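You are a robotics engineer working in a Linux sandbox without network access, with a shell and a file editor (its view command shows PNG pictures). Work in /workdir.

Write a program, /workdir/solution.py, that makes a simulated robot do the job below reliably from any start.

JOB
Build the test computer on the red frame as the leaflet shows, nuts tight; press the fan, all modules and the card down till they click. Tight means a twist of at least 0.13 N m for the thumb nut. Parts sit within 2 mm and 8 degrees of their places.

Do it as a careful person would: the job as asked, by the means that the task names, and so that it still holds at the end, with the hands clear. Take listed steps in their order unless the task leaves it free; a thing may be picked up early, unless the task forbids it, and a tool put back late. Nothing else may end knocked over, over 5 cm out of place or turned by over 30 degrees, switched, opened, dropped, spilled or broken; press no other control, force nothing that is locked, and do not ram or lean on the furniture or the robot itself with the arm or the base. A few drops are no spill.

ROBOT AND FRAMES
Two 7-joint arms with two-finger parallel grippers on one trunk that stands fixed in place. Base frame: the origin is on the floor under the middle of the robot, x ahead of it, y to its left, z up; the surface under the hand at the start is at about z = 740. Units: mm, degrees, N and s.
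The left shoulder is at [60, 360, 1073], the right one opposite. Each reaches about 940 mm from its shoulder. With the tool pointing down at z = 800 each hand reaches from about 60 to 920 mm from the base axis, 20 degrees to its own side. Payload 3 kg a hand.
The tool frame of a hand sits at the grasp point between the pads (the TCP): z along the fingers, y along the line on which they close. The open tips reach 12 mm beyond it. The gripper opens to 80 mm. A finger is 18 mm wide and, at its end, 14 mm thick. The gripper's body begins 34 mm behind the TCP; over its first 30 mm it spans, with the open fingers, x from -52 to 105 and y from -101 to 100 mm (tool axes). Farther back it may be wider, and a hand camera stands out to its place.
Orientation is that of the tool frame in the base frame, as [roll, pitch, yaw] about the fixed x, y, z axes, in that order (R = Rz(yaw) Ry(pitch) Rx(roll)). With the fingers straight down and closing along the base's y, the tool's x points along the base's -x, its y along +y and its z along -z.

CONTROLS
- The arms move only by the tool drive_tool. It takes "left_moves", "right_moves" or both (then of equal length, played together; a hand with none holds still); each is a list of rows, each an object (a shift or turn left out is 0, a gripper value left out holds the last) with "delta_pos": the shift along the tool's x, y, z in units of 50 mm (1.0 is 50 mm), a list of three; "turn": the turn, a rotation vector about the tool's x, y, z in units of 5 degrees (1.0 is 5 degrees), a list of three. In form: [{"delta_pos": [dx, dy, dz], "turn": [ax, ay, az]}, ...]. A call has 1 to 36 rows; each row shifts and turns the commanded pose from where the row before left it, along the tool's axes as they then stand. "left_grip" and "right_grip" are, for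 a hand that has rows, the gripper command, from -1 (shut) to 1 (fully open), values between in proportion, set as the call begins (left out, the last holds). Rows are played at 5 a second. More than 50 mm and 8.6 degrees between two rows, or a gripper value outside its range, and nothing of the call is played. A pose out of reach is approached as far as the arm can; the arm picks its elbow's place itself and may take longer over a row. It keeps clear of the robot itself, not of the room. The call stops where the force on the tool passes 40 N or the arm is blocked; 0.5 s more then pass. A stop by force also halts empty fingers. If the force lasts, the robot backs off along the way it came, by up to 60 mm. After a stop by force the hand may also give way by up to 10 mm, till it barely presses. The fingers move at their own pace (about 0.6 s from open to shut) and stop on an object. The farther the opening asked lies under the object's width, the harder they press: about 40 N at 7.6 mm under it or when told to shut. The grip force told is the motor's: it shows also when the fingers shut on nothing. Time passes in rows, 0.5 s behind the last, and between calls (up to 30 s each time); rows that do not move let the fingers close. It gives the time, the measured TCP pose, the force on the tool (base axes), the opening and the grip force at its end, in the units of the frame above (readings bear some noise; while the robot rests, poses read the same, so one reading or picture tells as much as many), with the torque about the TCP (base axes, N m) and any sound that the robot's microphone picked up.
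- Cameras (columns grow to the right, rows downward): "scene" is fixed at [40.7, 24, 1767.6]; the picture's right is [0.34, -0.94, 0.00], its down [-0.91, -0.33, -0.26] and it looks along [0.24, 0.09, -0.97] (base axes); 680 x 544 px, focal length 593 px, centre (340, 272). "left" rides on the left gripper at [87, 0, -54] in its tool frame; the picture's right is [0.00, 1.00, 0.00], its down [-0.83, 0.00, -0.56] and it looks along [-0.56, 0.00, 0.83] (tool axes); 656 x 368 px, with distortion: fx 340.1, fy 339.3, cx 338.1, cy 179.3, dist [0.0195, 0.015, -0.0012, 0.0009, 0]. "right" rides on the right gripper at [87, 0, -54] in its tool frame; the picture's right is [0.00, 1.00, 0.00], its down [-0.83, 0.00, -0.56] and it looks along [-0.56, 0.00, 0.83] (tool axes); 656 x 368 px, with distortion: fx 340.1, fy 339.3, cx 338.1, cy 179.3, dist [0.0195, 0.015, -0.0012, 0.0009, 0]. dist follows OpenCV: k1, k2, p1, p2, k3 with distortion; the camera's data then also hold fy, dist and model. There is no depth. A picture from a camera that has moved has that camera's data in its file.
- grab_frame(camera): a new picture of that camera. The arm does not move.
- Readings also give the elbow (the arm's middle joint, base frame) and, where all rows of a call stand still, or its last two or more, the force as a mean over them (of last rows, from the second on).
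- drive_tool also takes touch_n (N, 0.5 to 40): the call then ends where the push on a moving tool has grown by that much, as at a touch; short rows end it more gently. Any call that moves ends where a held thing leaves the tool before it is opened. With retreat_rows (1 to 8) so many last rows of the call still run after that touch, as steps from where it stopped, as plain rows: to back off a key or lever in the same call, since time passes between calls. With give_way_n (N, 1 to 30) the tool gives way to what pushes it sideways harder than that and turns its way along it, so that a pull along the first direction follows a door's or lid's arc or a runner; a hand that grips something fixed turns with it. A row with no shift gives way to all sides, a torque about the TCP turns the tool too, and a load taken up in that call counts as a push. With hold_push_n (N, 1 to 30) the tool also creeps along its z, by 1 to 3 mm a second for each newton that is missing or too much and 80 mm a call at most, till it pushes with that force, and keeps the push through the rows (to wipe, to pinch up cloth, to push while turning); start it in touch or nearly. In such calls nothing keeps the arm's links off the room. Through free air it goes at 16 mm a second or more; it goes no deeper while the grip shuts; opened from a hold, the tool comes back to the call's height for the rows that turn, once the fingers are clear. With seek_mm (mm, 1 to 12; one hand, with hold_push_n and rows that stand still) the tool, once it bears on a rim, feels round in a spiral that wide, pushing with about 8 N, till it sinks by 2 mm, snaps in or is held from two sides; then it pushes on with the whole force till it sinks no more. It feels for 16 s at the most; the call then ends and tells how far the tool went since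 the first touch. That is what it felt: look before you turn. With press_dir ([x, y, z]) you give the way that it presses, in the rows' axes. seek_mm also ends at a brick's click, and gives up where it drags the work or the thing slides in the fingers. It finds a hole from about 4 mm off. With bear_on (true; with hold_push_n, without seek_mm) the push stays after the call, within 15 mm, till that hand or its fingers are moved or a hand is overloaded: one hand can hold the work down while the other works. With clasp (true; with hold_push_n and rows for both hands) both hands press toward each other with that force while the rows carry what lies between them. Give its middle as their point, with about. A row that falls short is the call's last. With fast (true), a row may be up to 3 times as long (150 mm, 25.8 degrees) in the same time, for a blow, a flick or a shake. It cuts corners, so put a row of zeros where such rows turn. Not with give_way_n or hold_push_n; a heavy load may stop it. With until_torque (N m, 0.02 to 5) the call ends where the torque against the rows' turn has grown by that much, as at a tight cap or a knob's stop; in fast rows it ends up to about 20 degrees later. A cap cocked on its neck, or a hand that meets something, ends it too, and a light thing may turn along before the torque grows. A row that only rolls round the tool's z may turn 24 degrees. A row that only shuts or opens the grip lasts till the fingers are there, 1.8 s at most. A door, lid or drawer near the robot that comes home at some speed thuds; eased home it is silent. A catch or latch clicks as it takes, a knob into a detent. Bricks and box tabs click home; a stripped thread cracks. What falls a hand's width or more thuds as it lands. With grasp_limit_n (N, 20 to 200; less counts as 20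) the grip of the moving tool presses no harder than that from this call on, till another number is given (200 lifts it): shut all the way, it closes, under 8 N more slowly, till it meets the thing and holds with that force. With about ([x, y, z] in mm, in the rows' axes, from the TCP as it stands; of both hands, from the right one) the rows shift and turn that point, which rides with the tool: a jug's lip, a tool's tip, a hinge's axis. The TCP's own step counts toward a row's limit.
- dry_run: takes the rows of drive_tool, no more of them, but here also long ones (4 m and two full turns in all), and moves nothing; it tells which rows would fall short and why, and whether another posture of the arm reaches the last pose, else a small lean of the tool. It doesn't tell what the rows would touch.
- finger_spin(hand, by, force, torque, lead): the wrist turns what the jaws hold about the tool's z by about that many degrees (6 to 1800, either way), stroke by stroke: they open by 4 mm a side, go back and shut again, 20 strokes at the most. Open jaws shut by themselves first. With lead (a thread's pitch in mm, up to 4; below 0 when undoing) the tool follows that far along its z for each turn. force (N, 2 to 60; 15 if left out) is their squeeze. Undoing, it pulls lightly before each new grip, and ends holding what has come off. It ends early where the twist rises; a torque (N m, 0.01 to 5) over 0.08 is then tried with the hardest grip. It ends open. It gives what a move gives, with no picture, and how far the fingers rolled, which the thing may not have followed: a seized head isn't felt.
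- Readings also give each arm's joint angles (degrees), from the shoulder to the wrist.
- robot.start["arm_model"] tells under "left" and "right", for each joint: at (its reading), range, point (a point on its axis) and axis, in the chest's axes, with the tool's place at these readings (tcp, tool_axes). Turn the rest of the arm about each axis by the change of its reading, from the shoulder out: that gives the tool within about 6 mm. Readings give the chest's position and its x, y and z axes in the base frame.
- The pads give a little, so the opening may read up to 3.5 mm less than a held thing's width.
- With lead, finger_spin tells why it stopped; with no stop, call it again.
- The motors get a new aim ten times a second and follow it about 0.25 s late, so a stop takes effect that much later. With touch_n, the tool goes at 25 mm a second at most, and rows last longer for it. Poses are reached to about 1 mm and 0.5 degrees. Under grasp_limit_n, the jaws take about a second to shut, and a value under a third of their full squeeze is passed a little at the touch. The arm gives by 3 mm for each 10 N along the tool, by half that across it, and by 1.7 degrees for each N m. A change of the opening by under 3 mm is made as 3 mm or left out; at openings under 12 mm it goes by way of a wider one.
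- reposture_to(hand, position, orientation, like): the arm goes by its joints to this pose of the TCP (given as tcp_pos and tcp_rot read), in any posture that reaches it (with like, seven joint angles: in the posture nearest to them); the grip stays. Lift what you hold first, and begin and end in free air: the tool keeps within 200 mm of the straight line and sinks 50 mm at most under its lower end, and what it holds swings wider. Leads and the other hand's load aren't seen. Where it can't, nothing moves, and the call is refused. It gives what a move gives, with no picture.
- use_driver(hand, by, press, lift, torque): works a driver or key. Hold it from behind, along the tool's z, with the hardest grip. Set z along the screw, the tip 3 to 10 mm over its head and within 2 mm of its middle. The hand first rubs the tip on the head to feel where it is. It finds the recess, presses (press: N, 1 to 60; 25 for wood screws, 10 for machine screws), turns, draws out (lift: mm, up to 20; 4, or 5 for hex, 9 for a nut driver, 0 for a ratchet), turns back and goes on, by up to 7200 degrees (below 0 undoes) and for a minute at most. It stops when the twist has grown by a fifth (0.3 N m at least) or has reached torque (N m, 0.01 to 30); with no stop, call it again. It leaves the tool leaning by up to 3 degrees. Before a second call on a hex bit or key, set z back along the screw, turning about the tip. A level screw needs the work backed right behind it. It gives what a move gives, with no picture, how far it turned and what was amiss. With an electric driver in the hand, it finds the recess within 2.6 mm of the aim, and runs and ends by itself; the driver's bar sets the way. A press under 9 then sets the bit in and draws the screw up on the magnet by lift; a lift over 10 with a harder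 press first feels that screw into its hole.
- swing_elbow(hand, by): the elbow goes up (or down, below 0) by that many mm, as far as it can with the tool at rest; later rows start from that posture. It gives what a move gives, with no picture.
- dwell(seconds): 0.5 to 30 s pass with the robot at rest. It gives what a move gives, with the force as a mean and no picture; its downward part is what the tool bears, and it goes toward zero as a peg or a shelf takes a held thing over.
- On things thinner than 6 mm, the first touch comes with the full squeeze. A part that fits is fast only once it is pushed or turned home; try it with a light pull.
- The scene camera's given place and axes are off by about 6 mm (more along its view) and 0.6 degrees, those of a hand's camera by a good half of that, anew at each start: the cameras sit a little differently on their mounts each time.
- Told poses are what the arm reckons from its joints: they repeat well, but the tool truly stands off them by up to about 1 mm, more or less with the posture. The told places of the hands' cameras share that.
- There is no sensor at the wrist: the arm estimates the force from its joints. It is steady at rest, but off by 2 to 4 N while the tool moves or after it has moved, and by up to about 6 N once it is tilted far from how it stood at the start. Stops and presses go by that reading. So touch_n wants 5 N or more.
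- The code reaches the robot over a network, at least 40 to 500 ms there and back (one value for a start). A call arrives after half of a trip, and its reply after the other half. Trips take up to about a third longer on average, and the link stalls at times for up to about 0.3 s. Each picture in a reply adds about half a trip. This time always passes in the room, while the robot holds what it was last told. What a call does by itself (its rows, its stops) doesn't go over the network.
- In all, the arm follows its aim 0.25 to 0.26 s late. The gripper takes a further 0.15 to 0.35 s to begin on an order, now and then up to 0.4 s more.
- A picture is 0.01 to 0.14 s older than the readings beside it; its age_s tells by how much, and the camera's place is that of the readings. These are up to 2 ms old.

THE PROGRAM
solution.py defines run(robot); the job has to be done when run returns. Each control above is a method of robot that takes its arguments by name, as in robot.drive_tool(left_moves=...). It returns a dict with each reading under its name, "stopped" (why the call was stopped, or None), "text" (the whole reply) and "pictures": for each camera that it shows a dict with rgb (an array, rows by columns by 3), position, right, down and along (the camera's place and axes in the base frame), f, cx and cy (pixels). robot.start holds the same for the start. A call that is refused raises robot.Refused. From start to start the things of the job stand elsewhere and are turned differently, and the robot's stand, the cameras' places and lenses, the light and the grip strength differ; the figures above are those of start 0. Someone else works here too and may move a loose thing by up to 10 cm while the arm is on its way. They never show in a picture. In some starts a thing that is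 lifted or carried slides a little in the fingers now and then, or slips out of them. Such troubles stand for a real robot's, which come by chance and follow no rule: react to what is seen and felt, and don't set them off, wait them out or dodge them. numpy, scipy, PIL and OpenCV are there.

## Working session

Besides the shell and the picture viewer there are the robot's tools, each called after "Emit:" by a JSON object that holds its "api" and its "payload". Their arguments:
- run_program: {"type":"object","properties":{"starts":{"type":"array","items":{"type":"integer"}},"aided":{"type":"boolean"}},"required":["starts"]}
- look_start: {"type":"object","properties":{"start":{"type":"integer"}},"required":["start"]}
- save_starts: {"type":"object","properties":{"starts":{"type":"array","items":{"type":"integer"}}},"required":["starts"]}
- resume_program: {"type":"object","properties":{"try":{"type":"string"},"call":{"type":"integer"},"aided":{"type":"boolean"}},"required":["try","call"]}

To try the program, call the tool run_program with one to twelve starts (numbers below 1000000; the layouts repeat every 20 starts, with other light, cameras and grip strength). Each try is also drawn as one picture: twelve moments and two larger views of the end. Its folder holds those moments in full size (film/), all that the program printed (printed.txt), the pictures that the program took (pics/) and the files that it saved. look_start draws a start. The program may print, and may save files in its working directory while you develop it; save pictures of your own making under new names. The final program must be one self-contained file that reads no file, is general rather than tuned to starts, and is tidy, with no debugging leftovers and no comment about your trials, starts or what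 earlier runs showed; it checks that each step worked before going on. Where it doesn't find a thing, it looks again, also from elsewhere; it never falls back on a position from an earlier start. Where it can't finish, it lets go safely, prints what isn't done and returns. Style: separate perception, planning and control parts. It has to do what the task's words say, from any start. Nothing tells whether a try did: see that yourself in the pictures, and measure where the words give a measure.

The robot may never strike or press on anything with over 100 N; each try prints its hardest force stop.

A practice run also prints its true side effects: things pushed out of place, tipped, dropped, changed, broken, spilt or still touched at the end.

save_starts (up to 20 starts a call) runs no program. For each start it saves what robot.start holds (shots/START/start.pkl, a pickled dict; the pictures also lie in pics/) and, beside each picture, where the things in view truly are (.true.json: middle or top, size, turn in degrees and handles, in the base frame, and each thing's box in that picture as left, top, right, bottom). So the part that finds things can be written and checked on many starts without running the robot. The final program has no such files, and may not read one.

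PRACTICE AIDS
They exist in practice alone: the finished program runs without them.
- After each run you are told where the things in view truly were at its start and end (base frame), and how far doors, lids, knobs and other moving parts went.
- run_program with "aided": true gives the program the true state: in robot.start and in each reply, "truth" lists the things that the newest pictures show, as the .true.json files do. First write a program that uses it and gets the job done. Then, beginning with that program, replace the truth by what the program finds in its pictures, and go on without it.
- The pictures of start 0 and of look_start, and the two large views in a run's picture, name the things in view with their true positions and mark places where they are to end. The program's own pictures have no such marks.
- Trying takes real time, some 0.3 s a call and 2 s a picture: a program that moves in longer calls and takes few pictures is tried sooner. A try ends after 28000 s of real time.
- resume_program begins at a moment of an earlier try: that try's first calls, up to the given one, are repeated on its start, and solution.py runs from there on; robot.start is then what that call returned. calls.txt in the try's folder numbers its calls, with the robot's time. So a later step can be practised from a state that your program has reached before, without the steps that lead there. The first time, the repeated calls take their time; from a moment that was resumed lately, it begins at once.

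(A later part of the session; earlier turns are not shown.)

```bash
cd /workdir && cat src/35_finding* src/65_survey*
```

```text
# ----------------------------------------------------------------------------
# Perception, second part: finding the frame and the parts
# ----------------------------------------------------------------------------

SEEN = 0.3  # the agreement from which a thing counts as seen
SURE = 0.5  # and that from which no better match is sought


def oblongs(shot, colour, height, bridge=1):
    """The oblongs round a colour's patches, taken to lie at a height: middle, sides, and the yaw of the first side.

    Patches less than bridge pixels apart count as one.
    """
    mask = (likeness(tint(shot.raw), colour) > 0.5).astype(np.uint8)
    mask = cv2.morphologyEx(mask, cv2.MORPH_CLOSE, np.ones((bridge, bridge), np.uint8))
    for outline in cv2.findContours(mask, cv2.RETR_EXTERNAL, cv2.CHAIN_APPROX_NONE)[0]:
        rays = shot.rays(outline[:, 0])
        yield cv2.minAreaRect((shot.eye + rays * (height - shot.eye[2]) / rays[:, 2:])[:, :2].astype(np.float32))


def find_frame(shot):
    """The frame, if the shot shows it as a red oblong."""
    guesses = []
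    for middle, sides, angle in oblongs(shot, "red", FRAME_TOP):
        if 210 < max(sides) < 360 and 160 < min(sides) < 280:
            for yaw, off in itertools.product(angle + 90 * (sides[1] > sides[0]) + np.array([0, 180]),
                                              {0, round((max(sides) - 250) / 2), round((250 - max(sides)) / 2)}):
                frame = Body(FRAME, shift(*middle, FRAME_TOP) @ turn("z", yaw) @ shift(off - 28))
                guesses.append((fit(frame, [shot], np.array([8, 8, 3, 0, 0, 3]), reaches=(14, 4, 2)), frame))
    score, frame = max(guesses, key=lambda guess: guess[0], default=(0, None))
    return frame if score > 0.45 else None


def find_board(shot, before):
    """The board on the frame, which hides most of that, if the shot shows it as a blue square or near where it was."""
    poses, height, yaw = [before.pose], before.pose[2, 3], bearing(before.pose[:3, 0])
    poses += [placed(turn("z", wrapped(angle - yaw, 90)) @ before.pose, (*middle, height))
              for middle, sides, angle in oblongs(shot, "blue", height, 9) if 120 < min(sides) and max(sides) < 230]
    boards = [Body(BOARD, pose) for pose in poses]
    scores = [fit(board, [shot], np.array([10, 10, 0.3, 0, 0, 3]), reaches=(16, 6, 3, 2)) for board in boards]
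    return boards[int(np.argmax(scores))] if max(scores) > SEEN else None


def balance_colours(lens, shots, mat):
    """Sets a camera's colour balance so that the mat is grey."""
    points = apply(mat.pose, [(x, y, -10) for x in range(-300, 360, 6) for y in range(-180, -100, 6)])
    colours = [shot.colours(shot.project(points)[None, shot.shows(points)])[0]
               for shot in shots if shot.shows(points).any()]
    lens.balance = lens.balance * 0.45 / np.median(np.concatenate(colours), 0)


class Scene:
    """Where everything is believed to be."""

    def __init__(self):
        self.frame = self.mat = self.holders = self.leaflet = None
        self.loose, self.built = [], []
        self.missed = []  # parts that were not there at a closer look
        self.stray = None  # the part that went missing last, as it was last known

    def lay_out(self, frame):
        self.frame = frame
        self.mat, self.holders = Body(MAT, frame.pose), Body(HOLDERS, frame.pose)
        self.leaflet = Body(leaflet_room(itertools.repeat(LEAFLET_FOOT)), frame.pose @ LEAFLET_POSE)

    @property
    def bodies(self):
        return [self.frame, self.holders, *self.built, *self.loose]

    def obstacles(self, *left_out):
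        return [body for body in (self.mat, self.leaflet, *self.bodies) if body not in (None, *left_out)]

    def move_computer(self, motion, moved):
        """Lets the frame and all that is built on it follow the one body that was seen to have moved."""
        for body in (self.frame, *self.built, *self.caught):
            if body is not moved:
                body.pose = motion @ body.pose

    def heights(self, points, bodies):
        """How high the bodies reach over and under the points, and their material there."""
        eye = np.r_[points[:, :2].mean(0), 1e6]
        rays = np.c_[points[:, :2], np.full(len(points), FRAME_TOP)] - eye
        depth, what = first_hit(bodies, eye, rays)
        return eye[2] + depth * rays[:, 2], what[:, 3]

    def drop(self, part):
        """How far a part would sink till it rests on the table, the mat or the computer."""
        cloud = part.middle + (part.cloud - part.middle) * (0.5, 0.5, 1)
        return float((cloud[:, 2] - self.heights(cloud, [self.mat, self.frame, *self.built])[0]).min())

    def nearness(self, points):
        """From 1 where the stray part was last known to be to nearly 0 far from there."""
        return 1 / (1 + (np.linalg.norm((points - self.stray.middle)[..., :2], axis=-1) / 90) ** 3)

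    def missing(self, kind, held=()):
        return KIT[kind] - sum(part.kind is kind for part in (*self.loose, *self.built, *held))

    def in_the_way(self, part):
        """Whether a loose part lies on the computer."""
        return int(part.cloud[:, 2].min() > FRAME_TOP - 2 and self.frame.distance(part.cloud).min() < 45
                   and self.stand_of(part) is None)

    def caught_in(self, board):
        """The loose parts that stick in the edge of the board, and so go where that goes."""
        return [part for part in self.loose if board.distance(part.cloud).min() < -0.5
                and np.abs(apply(inverse(board.pose), part.middle)[:2]).max() > BOARD.bounds[1, 0]]

    @property
    def caught(self):
        """The loose parts that stick in the computer."""
        return [] if self.landmark is self.frame else self.caught_in(self.landmark)

    def stand_of(self, part):
        """The pose among the holders in which a part stands, if it does."""
        return next((stand for stand in part.kind.stands
                     if np.linalg.norm(difference(part.pose, self.holders.pose @ stand)) < 9), None)

    def free_stand(self, kind):
        stands = [Part(kind, self.holders.pose @ stand) for stand in kind.stands]
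        return min(stands, key=lambda stand: sum(overlap(stand, part) for part in self.loose)).pose

    @property
    def landmark(self):
        """What shows best where the computer is."""
        return next((part for part in self.built if part.kind is BOARDS), self.frame)

    def base(self, step):
        return next((part for part in self.built if part.kind is step.base), self.frame)

    def seat(self, step):
        return self.base(step).pose @ step.seat


class TopView:
    """Shots laid together as if seen from straight above, a millimetre to the cell."""

    def __init__(self, shots, scene):
        x, y = self.x, self.y = np.meshgrid(np.arange(-520, 460.0), np.arange(-244, 220.0))
        self.points = apply(scene.mat.pose, np.stack([x, y, np.full_like(x, -2)], -1))
        coarse = self.points[2::4, 2::4].reshape(-1, 3)
        worth = np.array([shot.worth(coarse) for shot in shots])
        best = np.where(worth.max(0) > 0, worth.argmax(0), -1).reshape(-1, x.shape[1] // 4).repeat(4, 0).repeat(4, 1)
        self.colours = np.full(self.points.shape, 0.45, np.float32)
        for number, shot in enumerate(shots):
            self.colours[best == number] = shot.colours(shot.project(self.points))[best == number]
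        self.scene, self.tints = scene, tint(self.colours)

    def leaflet_feet(self):
        """For each strip behind the mat, the y up to which the table is seen to be mostly bare."""
        hues, x, y = self.tints[..., :2], self.x[0], self.y[:, 0]
        wood = np.median(hues[(y > 128) & (y < 144)][:, (x > -300) & (x < 360)], (0, 1))
        covered = np.linalg.norm(hues - wood, axis=-1) > 0.5 * np.linalg.norm(wood)
        rows = [(covered[:, (x >= low) & (x < high)].mean(1) > 0.4) & (y >= LEAFLET_FOOT) for low, high in LEAFLET_STRIPS]
        feet = np.pad([y[row].min(initial=y[-1]) for row in rows], 1, "edge")
        return np.maximum(np.min([feet[:-2], feet[1:-1] - 8, feet[2:]], 0), LEAFLET_FOOT)

    def cue(self, name):
        """From 0 to 1 for each cell, with what the known things account for left out."""
        darkest = self.colours.min(-1)
        if name == "bright":
            cue, materials = np.clip((darkest - 0.3) / 0.6, 0, 1), ("white", "metal", "steel")
        elif name == "dark":
            cue, materials = np.clip((0.4 - self.tints[..., 2]) / 0.2, 0, 1), ("black", "dark", "grey")
        elif name == "hub":
            return self.cue("bright") * np.minimum(2 * cv2.blur(self.cue("dark"), (41, 41)), 1) ** 2
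        elif name == "ribbed":
            cue, materials = np.clip(np.abs(darkest - cv2.blur(darkest, (5, 5))) / 0.1, 0, 1), MATERIAL_NAMES
        else:
            cue, materials = likeness(self.tints, name).astype(np.float32) ** 2, (name,)
        expected = self.scene.heights(self.points[2::4, 2::4].reshape(-1, 3), self.scene.obstacles(self.scene.mat))[1]
        known = np.isin(expected, [MATERIAL_NAMES.index(material) for material in (*materials, "hole")])
        known = cv2.dilate(known.reshape(-1, cue.shape[1] // 4).astype(np.uint8), np.ones((3, 3), np.uint8))
        return np.where(known.repeat(4, 0).repeat(4, 1), np.minimum(cue, np.median(cue)), cue)

    def spots(self, kind, count):
        """The places that stand out from all sides as this kind of part would, each with its strength."""
        cue, step = self.cue(kind.cue), max(kind.spot // 8, 1)
        cue, spot = cv2.blur(cue, (step, step))[::step, ::step], kind.spot // step
        if step > 1:
            cue = np.minimum(2 * cv2.blur(cue, (3, 3)), 1)
        disc = cv2.getStructuringElement(cv2.MORPH_ELLIPSE, (2 * spot + 1,) * 2).astype(np.float32)
        inner = cv2.filter2D(cue, -1, disc / disc.sum())
        beside = np.sort([np.roll(inner, np.round(2.2 * spot * np.array([np.cos(phase), np.sin(phase)])).astype(int), (0, 1))
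                          for phase in np.radians(np.arange(0, 360, 36))], 0)
        response = inner - beside[-4:].mean(0)
        peaks = (response >= cv2.dilate(response, disc.astype(np.uint8))) & (response > 0.04)
        order = np.argsort(-response[peaks])[:count]
        return zip(self.points[::step, ::step][peaks][order], response[peaks][order] / response.max())


def best_shots(shots, point, radius, count=2):
    """The shots that show most of what lies round a point."""
    ring = point + radius * np.array([(0, 0, 0), (1, 0, 0), (-1, 0, 0), (0, 1, 0), (0, -1, 0)])
    worth = np.array([shot.worth(ring) @ shot.shows(ring) * shot.shows(ring).sum() for shot in shots])
    return [shots[i] for i in np.argsort(-worth)[:count] if worth[i] > 0]


def guesses_at(kind, point, eye, scene):
    """A part at rest in each of its stances and yaws, with its middle on the ray from the eye to a point."""
    guesses, slant = [], (point - eye) / (point - eye)[2]
    for orientation in kind.orientations():
        part = Part(kind, placed(orientation, point - apply(orientation, kind.shape.bounds.mean(0))))
        part.pose = shift(*-scene.drop(part) * slant) @ part.pose
        guesses.append(part)
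    return guesses


def best_guess(guesses, shots, others, reach, tries=3):
    """Fits the likeliest guesses, each known to within reach mm, and returns the best with its agreement."""
    shot = shots[0]
    pixels = int(np.clip(reach * shot.focal[0] / np.linalg.norm(guesses[0].middle - shot.eye), 9, 40))
    scores = [Trace(shot, guess, [*others, *shot.riders]).sweep(pixels) for guess in guesses]
    fitted = []
    for i in np.argsort(scores)[::-1][:tries]:
        part = Part(guesses[i].kind, guesses[i].pose)
        small = part.shape.radius < 20
        freedom = np.array([reach, reach, 2, 3, 3, 10] if small else [reach, reach, 5, 8, 8, 8])
        fit(part, shots[:1], freedom * (1, 1, 0.1, 0.1, 0.1, 1), others, (pixels, 6))
        fitted.append((fit(part, shots, freedom, others, (6, 4, 3, 2)), part))
    return max(fitted, key=lambda entry: entry[0])


def level(part, scene):
    """Puts a round part that nearly rests flat exactly so, with its y axis level, and tells whether it rests flat."""
    if not part.kind.round:
        return False
    axis = part.upturned[:3, 2]
    tilt = angle_between(axis, UP)
    stance = min((0, 45, 90, 180), key=lambda angle: abs(angle - tilt))
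    yaw = turn("z", bearing(axis if 12 < tilt < 168 else part.pose[:3, 1]) - 90 * (not 12 < tilt < 168))
    flat = Part(part.kind, placed(yaw @ turn("y", stance), part.pose[:3, 3]))
    if abs(tilt - stance) < 12 and abs(scene.drop(flat)) < 3.5:
        part.pose = raised(flat.pose, -scene.drop(flat))
        return True
    part.pose = placed(turn("z", bearing(axis)) @ turn("y", tilt), part.pose[:3, 3])
    return False


def settled(part, scene):
    """The pose into which a part falls that is let go nearly upright, upside down or on its side."""
    axis = part.upturned[:3, 2]
    if scene.stand_of(part) is not None:
        return part.pose
    if abs(axis[2]) > 0.7:
        pose = aligning(axis, UP * axis[2]) @ part.upturned
    else:
        pose = turn("z", bearing(axis)) @ turn("y", 90) if part.kind.round else part.pose
    pose = placed(pose, part.pose[:3, 3])
    return raised(pose, -scene.drop(Part(part.kind, pose)))


def overlap(a, b):
    """Whether two bodies take up much the same room."""
    return min(a.distance(b.middle[None])[0], b.distance(a.middle[None])[0]) < 1


def evidence(part, shots, others):
    """How well the shots show a part, each by itself, as they may disagree by a millimetre or two."""
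    return np.mean([fit(Part(part.kind, part.pose), [shot], np.array([2, 2, 0.5, 2, 2, 3]), others, (6, 3, 2))
                    for shot in shots])


def accounted_for(part, known):
    """Whether what looks like a part is one that is known already, or something on top of its like."""
    return any(overlap(part, other) or other.kind is part.kind and
               np.linalg.norm((part.middle - other.middle)[:2]) < min(part.shape.radius, 11) + 2 for other in known)


def find_parts(kind, count, shots, view, scene):
    """Up to count parts of a kind that the shots show and that the scene does not hold yet."""
    found, known = [], [*scene.loose, *scene.built]
    strayed = scene.stray is not None and scene.stray.kind is kind
    for stand in kind.stands:
        part = Part(kind, scene.holders.pose @ stand)
        near = best_shots(shots, part.middle, kind.spot, 3)
        if near and not accounted_for(part, known):
            fit(part, near, np.array([2, 2, 1, 2, 2, 2]), scene.bodies, (5, 3, 2))
            part.score = min((1.15 if strayed else 1.7) * evidence(part, near, scene.bodies), 1)
            found.append(part)
    if strayed or sum(part.score > SEEN + 0.25 for part in found) < count:
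        for point, strength in view.spots(kind, 2 * count + 3):
            near = best_shots(shots, point, 0.6 * kind.shape.radius)
            if near:
                part = best_guess(guesses_at(kind, point, near[0].eye, scene), near, scene.bodies, 6 + kind.spot / 4)[1]
                part.score = evidence(part, near, scene.bodies) * (0.7 + 0.3 * strength)
                found.append(part)
    if strayed and not kind.round:
        found += Dragnet(shots, scene).find()
    found = [part for part in found if part.score > (0.6 * SEEN if strayed and kind.thin else SEEN)]
    for part in found:
        part.score *= 0.7 ** sum(other.kind is kind and other.distance(part.cloud).mean() < 1.5 for other in scene.missed)
        part.score *= 0.8 + 0.2 * scene.nearness(part.middle) if strayed else 1
    parts = []
    for part in sorted(found, key=lambda part: -part.score):
        if not accounted_for(part, known + parts):
            level(part, scene)
            if strayed and not kind.round:
                part.shots = best_shots(shots, part.middle, 0.6 * kind.shape.radius)
                part.pose = named_as_before(part, scene.stray.pose, part.shots)
            parts.append(part)
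    return parts[:count]
# ----------------------------------------------------------------------------
# Control, second part: looking round
# ----------------------------------------------------------------------------

class Surveyor:
    def __init__(self, pilot):
        self.pilot, self.navigator = pilot, pilot.navigator
        self.scene, self.arms = self.navigator.scene, self.navigator.arms

    @property
    def held(self):
        return [arm.held for arm in self.arms if arm.held]

    def views(self, arm, *views):
        """Shots of targets, each given with a distance and perhaps a pitch and a yaw, as far as the arm can take them."""
        shots = []
        for view in views:
            tool = self.navigator.viewpoint(arm, *view)
            if tool is not None:
                self.pilot.go(arm, tool, None if arm.held or arm.gap > WIDEST - 1 else WIDEST)
                shots.append(arm.look())
                if arm.held:
                    shots[-1].riders.append(Body(arm.held.shape, shots[-1].tool @ arm.held.pose))
        return shots

    def nearest_arm(self, point):
        return min(self.arms, key=lambda arm: np.linalg.norm(point - arm.kinematics.shoulder)
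                   + 120 * arm.parked + 200 * bool(arm.held))

    def seek(self, finder, targets):
        """What a finder makes out from high up over one of the targets, and the shot of it."""
        for target in targets:
            for shot in self.views(self.nearest_arm(target), (target, 460)):
                found = finder(shot)
                if found is not None:
                    return found, shot
        raise Trouble("the red frame was not found")

    def mat_views(self, side, yaw=0):
        """Views that cover the left (-1) or the right (1) half of the mat and the table round it."""
        return [(apply(self.scene.mat.pose, (28 + side * x, y, -10)), 330, 34, yaw)
                for x, y in ((0, -30 - 80 * side), (270, -115), (270, 45))]

    def survey(self):
        """Finds the frame, calibrates both hand cameras on it, and finds the parts."""
        targets = np.array([(x, y, 740.0) for x in (520, 400, 640) for y in (30, -150, 250)])
        frame, high = self.seek(find_frame, targets)
        self.scene.lay_out(frame)
        shots = []
        for arm in sorted(self.arms, key=lambda arm: arm.parked):
            own = [high] if high.lens is arm.lens else []
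            own += self.views(arm, (apply(frame.pose, (28, 0, 0)), 240, 10, 80 * arm.inward), *self.mat_views(arm.inward))
            balance_colours(arm.lens, own, self.scene.mat)
            if min(calibrate(arm.lens, own, frame)) < SEEN:
                raise Trouble(f"the {arm.side} camera could not be calibrated")
            shots += own
        self.scene.lay_out(frame)
        self.scene.leaflet.shape = leaflet_room(TopView(shots, self.scene).leaflet_feet())
        self.take_stock(shots)

    def take_stock(self, shots, wanted=None):
        if shots:
            take_stock(shots, self.scene, self.held, wanted)

    def look_round(self, point, distance):
        """Shots of a point from two sides."""
        arm = self.nearest_arm(point)
        return self.views(arm, (point, distance), (point, distance, 20, 80 * arm.inward))

    def weakest(self, kind):
        """The loose part of a kind that is least sure to be there."""
        return min((part for part in self.scene.loose if part.kind is kind), key=lambda part: part.score, default=None)

    def sure_of(self, kind):
        weakest = self.weakest(kind)
        return self.scene.missing(kind, self.held) <= 0 and (weakest is None or weakest.score > SURE)

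    def retrace(self, lost):
        """Seeks a lost part where it may have come to rest, and looks from near by at what only seems to be it."""
        self.scene.stray, kind = lost.part, lost.part.kind
        for point in lost.points:
            shots, checked = self.look_round(np.r_[point[:2], FRAME_TOP], 270), []
            self.take_stock(shots, kind)
            while len(checked) < 3 and self.scene.missing(kind, self.held) <= 0:
                part = self.weakest(kind)
                if part is None or part.score > SURE + 0.08:
                    return
                if any(np.linalg.norm(part.middle - place) < 25 for place in checked):
                    part.score += 0.1
                    break
                checked.append(part.middle)
                shots += self.look_round(part.middle, 120 + kind.shape.radius)
                self.take_stock(shots, kind)
            if self.sure_of(kind):
                return
        if self.scene.missing(kind, self.held) > 0:
            self.search(kind, 0)

    def search(self, kind, yaw):
        """Looks over the whole table till there is no doubt about the parts of a kind."""
        shots = []
        for arm in sorted(self.arms, key=lambda arm: arm.parked):
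            shots += self.views(arm, *self.mat_views(arm.inward, arm.inward * yaw))
            self.take_stock(shots, kind)
            if self.sure_of(kind):
                return

    def find_computer(self):
        """Finds the frame again when it is not where it was."""
        before = self.scene.landmark
        finder = find_frame if before is self.scene.frame else lambda shot: find_board(shot, before)
        found, _ = self.seek(finder, [apply(before.pose, (x, y, 0)) for x, y in ((20, 0), (-60, -50), (100, -50))])
        self.scene.move_computer(found.pose @ inverse(before.pose), None)
```

```bash
cd /workdir && cat src/70_handling.py src/80_job.py
```

```text
# ----------------------------------------------------------------------------
# Control, third part: taking a part, setting it down and handing it over
# ----------------------------------------------------------------------------

class Handler:
    def __init__(self, pilot, planner):
        self.pilot, self.planner, self.scene = pilot, planner, planner.scene

    def take(self, part, plan):
        """Picks a part up, unless a near look shows that the plan no longer suits it; tells whether it did."""
        arm, grip, expected = plan.arm, plan.grip, part.pose
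        cost = self.planner.taking(arm, part, grip)[0]
        try:
            self.pilot.go(arm, backed(part.pose @ grip.pose, HOVER), plan.opening)
            self.confirm(part, arm.look(), True)
            if (np.linalg.norm(difference(part.pose, expected)) > 10
                    or self.planner.taking(arm, part, grip)[0] > cost + 2):
                return False
            self.approach(arm, part, backed(part.pose @ grip.pose, 14))
            self.confirm(part, arm.look(), False)
            self.close_on(arm, part, grip)
            if part in self.scene.caught:
                self.draw_out(arm, plan.opening)
        except Trouble as trouble:
            self.planner.failed.append((arm, expected @ grip.pose))
            if isinstance(trouble, Lost):
                self.scene.loose.remove(part)
                self.scene.missed.append(trouble.part)
            raise
        self.scene.loose.remove(part)
        arm.move(raised(arm.pose, 22), stride=5, touch_n=25)
        return True

    def other(self, arm):
        return next(other for other in self.planner.arms if other is not arm)

    def draw_out(self, arm, opening):
        """Frees the held part from the board's edge by a long, steady pull, while the other hand holds the frame."""
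        other, start, board = self.other(arm), arm.pose, self.scene.landmark.pose
        ways = np.r_[board[:3, :2].T, -board[:3, :2].T]
        way, free = ways[np.argmax(ways @ (apply(start, arm.held.middle) - board[:3, 3]))], False
        hold = min((backed(self.scene.frame.pose @ HANDLE.pose @ flip, HANDLE.depth) for flip in yaws(180)),
                   key=lambda tool: self.planner.strain(other, tool))
        with contextlib.suppress(Trouble):
            self.pilot.travel(other, raised(hold, HOVER), 2 * HANDLE.width)
            other.move(hold, touch_n=10)
            other.set_gap(0)
            free = HANDLE.feels_right(other.gap) and arm.haul(way, 19, 28)
        if not free:
            if arm.held:
                arm.move(start, stride=3)
            arm.let_go(opening)
            arm.move(raised(arm.pose, HOVER))
        other.set_gap(2 * HANDLE.width)
        self.pilot.park(other)
        if not free:
            raise Trouble("a part stays caught in the board")

    def confirm(self, part, shot, anew):
        before = Part(part.kind, part.pose)
        if not relocate(part, shot, self.scene, anew):
            raise Lost("is not where it was seen", before)
        part.score = max(part.score, SURE + 0.01)

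    @staticmethod
    def approach(arm, part, tool):
        """Comes nearer to a part, feeling for anything in the way."""
        try:
            arm.move(tool, touch_n=10)
        except Trouble as trouble:
            if arm.short:
                raise
            arm.move(backed(arm.pose, 25))
            raise Lost("could not be come near", part) from trouble

    def close_on(self, arm, part, grip):
        """Comes the last bit, feeling for anything in the way, and shuts the fingers on a part."""
        goal, opening = part.pose @ grip.pose, arm.gap
        if np.linalg.norm(difference(backed(goal, 14), arm.pose)) > 1.5:
            self.approach(arm, part, backed(goal, 12))
        if arm.glide(goal, stride=3, touch_n=8):
            arm.settle(goal, 0.5)
            if grip.pinch.low and grip.lift:
                arm.glide(raised(goal, -grip.lift), stride=1, touch_n=6)
        elif np.linalg.norm(difference(goal, arm.pose)[:3]) < 2.5:
            arm.glide(backed(arm.pose, 0.7))
        else:
            arm.move(backed(arm.pose, 25))
            raise Lost("has something in its way", part)
        part.shots = []
        arm.set_gap(0)
        if arm.gap > grip.pinch.width + 1.5:  # the fingertips may have caught the holder
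            arm.set_gap(opening)
            arm.glide(raised(arm.pose, 2))
            arm.set_gap(0)
        if not grip.pinch.feels_right(arm.gap):
            arm.set_gap(opening)
            arm.move(backed(arm.pose, 25))
            raise Lost("was missed by the fingers", part)
        arm.held, arm.pinch = Part(part.kind, pinched(inverse(arm.pose) @ part.pose, grip.pinch)), grip.pinch
        arm.home, arm.idle = part.pose, arm.reading("force")
        arm.firm, arm.examined, arm.clicked = True, False, False

    @staticmethod
    def watch(arm):
        """A shot that shows the held part, whose pose in the hand is corrected by it."""
        shot, before = arm.look(), arm.held.cloud
        view = shot.seen_from(shot.tool)
        seen = refit_held(arm.held, view)
        if arm.gap < SHUT and not (seen and arm.pinch.feels_right(0)):
            arm.lose()
        arm.firm &= seen or arm.pinch.feels_right(arm.gap)
        if edge_on(arm.held) and arm.held.kind is not CELLS:
            arm.firm &= np.abs(arm.held.cloud - before).max() < 2 and (arm.examined or ends_show(arm.held, view))
        shot.riders.append(Body(arm.held.shape, shot.tool @ arm.held.pose))
        return shot

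    def examine(self, arm):
        """The other hand's camera looks at a part that is held edge on; tells whether that has cleared up a doubt."""
        if not edge_on(arm.held):
            return False
        other, before, firm = self.other(arm), arm.held.cloud, arm.firm
        self.pilot.go(arm, placed(DOWN, (430, -50 * arm.inward, CARRYING_HEIGHT + 100)))
        self.pilot.travel(other, aimed(other, apply(arm.pose, arm.held.middle), 260, -34, 90 * other.inward))
        shot = other.look()
        shot.riders += hand_bodies(arm.pose, arm.gap)
        view = shot.seen_from(arm.pose)
        seek_held(arm.held, view, 0)
        seen = seen_in(view, arm.held, []) > SEEN - 0.05
        self.watch(arm)
        arm.firm, arm.examined = seen, np.abs(arm.held.cloud - before).max() < 2
        return seen and not (firm and arm.examined)

    def set_down(self, arm, rest):
        """Lets the held part go where it touches the mat in this pose."""
        self.pilot.go(arm, raised(rest @ arm.grip.pose, 25))
        self.watch(arm)
        if arm.glide(raised(rest @ arm.grip.pose, 8), stride=4, touch_n=8):
            arm.touch_down(10, 6)
        arm.relieve()
        part = Part(arm.held.kind, arm.pose @ arm.held.pose)
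        arm.let_go(arm.grip.openings[1])
        part.pose = settled(part, self.scene)
        self.scene.loose.append(part)
        arm.move(raised(arm.pose, 25), stride=10)

    def put_back(self, arm):
        """Sets the held part down where it came from, or else wherever it can be as it is held."""
        rest = self.planner.way_back(arm)
        if rest is None:
            raise Trouble(f"there is no place to set the {arm.held.kind.name} down")
        self.planner.failed.append((arm, arm.home @ arm.grip.pose))
        self.set_down(arm, rest)

    def hand_over(self, giver, meeting, second):
        """The other hand takes the held part in the air."""
        taker, grip = second.arm, second.grip
        self.pilot.go(giver, meeting @ giver.grip.pose)
        self.watch(giver)
        part, shots = Part(giver.held.kind, giver.pose @ giver.held.pose), []
        self.pilot.travel(taker, backed(part.pose @ grip.pose, 2 * HOVER), second.opening)
        for back, leeway in ((HOVER, 4), (14, 1.5)):
            taker.move(backed(part.pose @ grip.pose, back), touch_n=12)
            shots.append(taker.look())
            if fit(part, shots, np.full(6, leeway), hand_bodies(giver.pose, giver.gap), (12, 5, 3, 2)) < SEEN - 0.1:
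                taker.move(backed(taker.pose, 2 * HOVER - back))
                raise Trouble(f"the {part.kind.name} is not seen in the other hand")
        self.close_on(taker, part, grip)
        taker.home = self.scene.free_stand(part.kind)
        giver.let_go(giver.grip.openings[1])
        giver.move(backed(giver.pose, 20), stride=8)
        giver.move(backed(giver.pose, 2 * HOVER - 20))
        self.pilot.park(giver)
# ----------------------------------------------------------------------------
# The job
# ----------------------------------------------------------------------------

class Builder:
    def __init__(self, robot):
        readings = dict(robot.start)
        self.arms = [Arm(robot, side, readings) for side in ("right", "left")]
        self.scene = Scene()
        navigator = Navigator(self.scene, self.arms)
        self.pilot, self.planner = Pilot(navigator), Planner(navigator)
        self.surveyor, self.handler = Surveyor(self.pilot), Handler(self.pilot, self.planner)
        self.fitter = Fitter(self.handler, self.surveyor)

    def build(self):
        steps = list(STEPS)
        try:
            self.surveyor.survey()
            while steps:
                self.do(steps[0])
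                steps.pop(0)
        except Trouble as trouble:
            print(f"Stopped: {trouble}. Not put in: {', '.join(step.kind.name for step in steps)}.")
        self.finish()

    def do(self, step):
        """Goes on with a step, whatever happens on the way, till its part is in or the tries are used up."""
        self.planner.failed, cause = [], None
        for attempt in range(14):
            try:
                self.recover(cause)
                cause = None
                if self.advance(step, attempt):
                    return
            except Trouble as trouble:
                cause = trouble
        raise cause or Trouble(f"the {step.kind.name} could not be brought to its seat")

    def advance(self, step, attempt):
        """Takes the next actions toward a step, and tells whether they finished it."""
        if self.fitter.placed is None:
            arm = next((arm for arm in self.arms if arm.held), None) or self.fetch(step, attempt)
            if arm is None:
                return False
            if not self.fitter.put(arm, step):
                if not self.handler.examine(arm):
                    self.handler.put_back(arm)
                    self.surveyor.find_computer()
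                return False
        self.fitter.secure(step)
        return True

    def fetch(self, step, attempt):
        """Takes a part for a step, and returns the arm that holds it ready, or None if it had to be set down first.

        A part that the other hand could only take far off its middle is stood in its holder, to be taken anew.
        """
        part, plan = self.choose(step, attempt)
        if step.kind is BOARDS and plan.rest is None:
            self.fitter.preview(plan.arm, plan.grip, step)
        if not self.handler.take(part, plan):
            return None
        if plan.rest is not None:
            self.handler.set_down(plan.arm, plan.rest)
            return None
        if plan.meeting is not None:
            self.handler.hand_over(plan.arm, plan.meeting, plan.second)
            if plan.second.grip.pinch.cost <= 3:
                return plan.second.arm
            self.handler.put_back(plan.second.arm)
            return None
        return plan.arm

    def choose(self, step, attempt):
        """The part to use for a step, and the plan for it."""
        part, plan = self.best_option(step)
        if plan is None or part.score < SURE:
            self.surveyor.search(step.kind, 30 * (attempt % 4))
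            part, plan = self.best_option(step)
        if plan is None:
            raise Trouble(f"no {step.kind.name} is in sight and within reach")
        return part, plan

    def best_option(self, step):
        seat, best = self.scene.seat(step)[:3, 3], (np.inf, None, None)
        parts = [part for part in self.scene.loose if part.kind is step.kind]
        for part in sorted(parts, key=lambda part: (-self.scene.in_the_way(part), part.tilt > 20,
                                                    np.linalg.norm(part.middle - seat))):
            plan = self.planner.plan(part, step)
            cost = plan.cost + 20 * (part.score < SURE) - 50 * self.scene.in_the_way(part)
            best = min(best, (cost, part, plan), key=lambda entry: entry[0])
            if best[0] < 4:
                break
        return best[1:]

    def recover(self, trouble):
        """Looks again at what a trouble has put in doubt."""
        for arm in self.arms:
            if trouble and arm.held:
                self.handler.watch(arm)
        if isinstance(trouble, Astray):
            self.surveyor.find_computer()
        if isinstance(trouble, Lost):
            self.surveyor.retrace(trouble)

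    def finish(self):
        """Puts back what is still held, and takes the hands away."""
        for arm in self.arms:
            try:
                if self.fitter.placed is not None and arm is self.fitter.arm:
                    self.fitter.release(arm)
                elif arm.held:
                    self.handler.put_back(arm)
                self.pilot.park(arm)
            except Trouble as trouble:
                print(f"The {arm.side} hand is not clear: {trouble}.")


def run(robot):
    Builder(robot).build()
```

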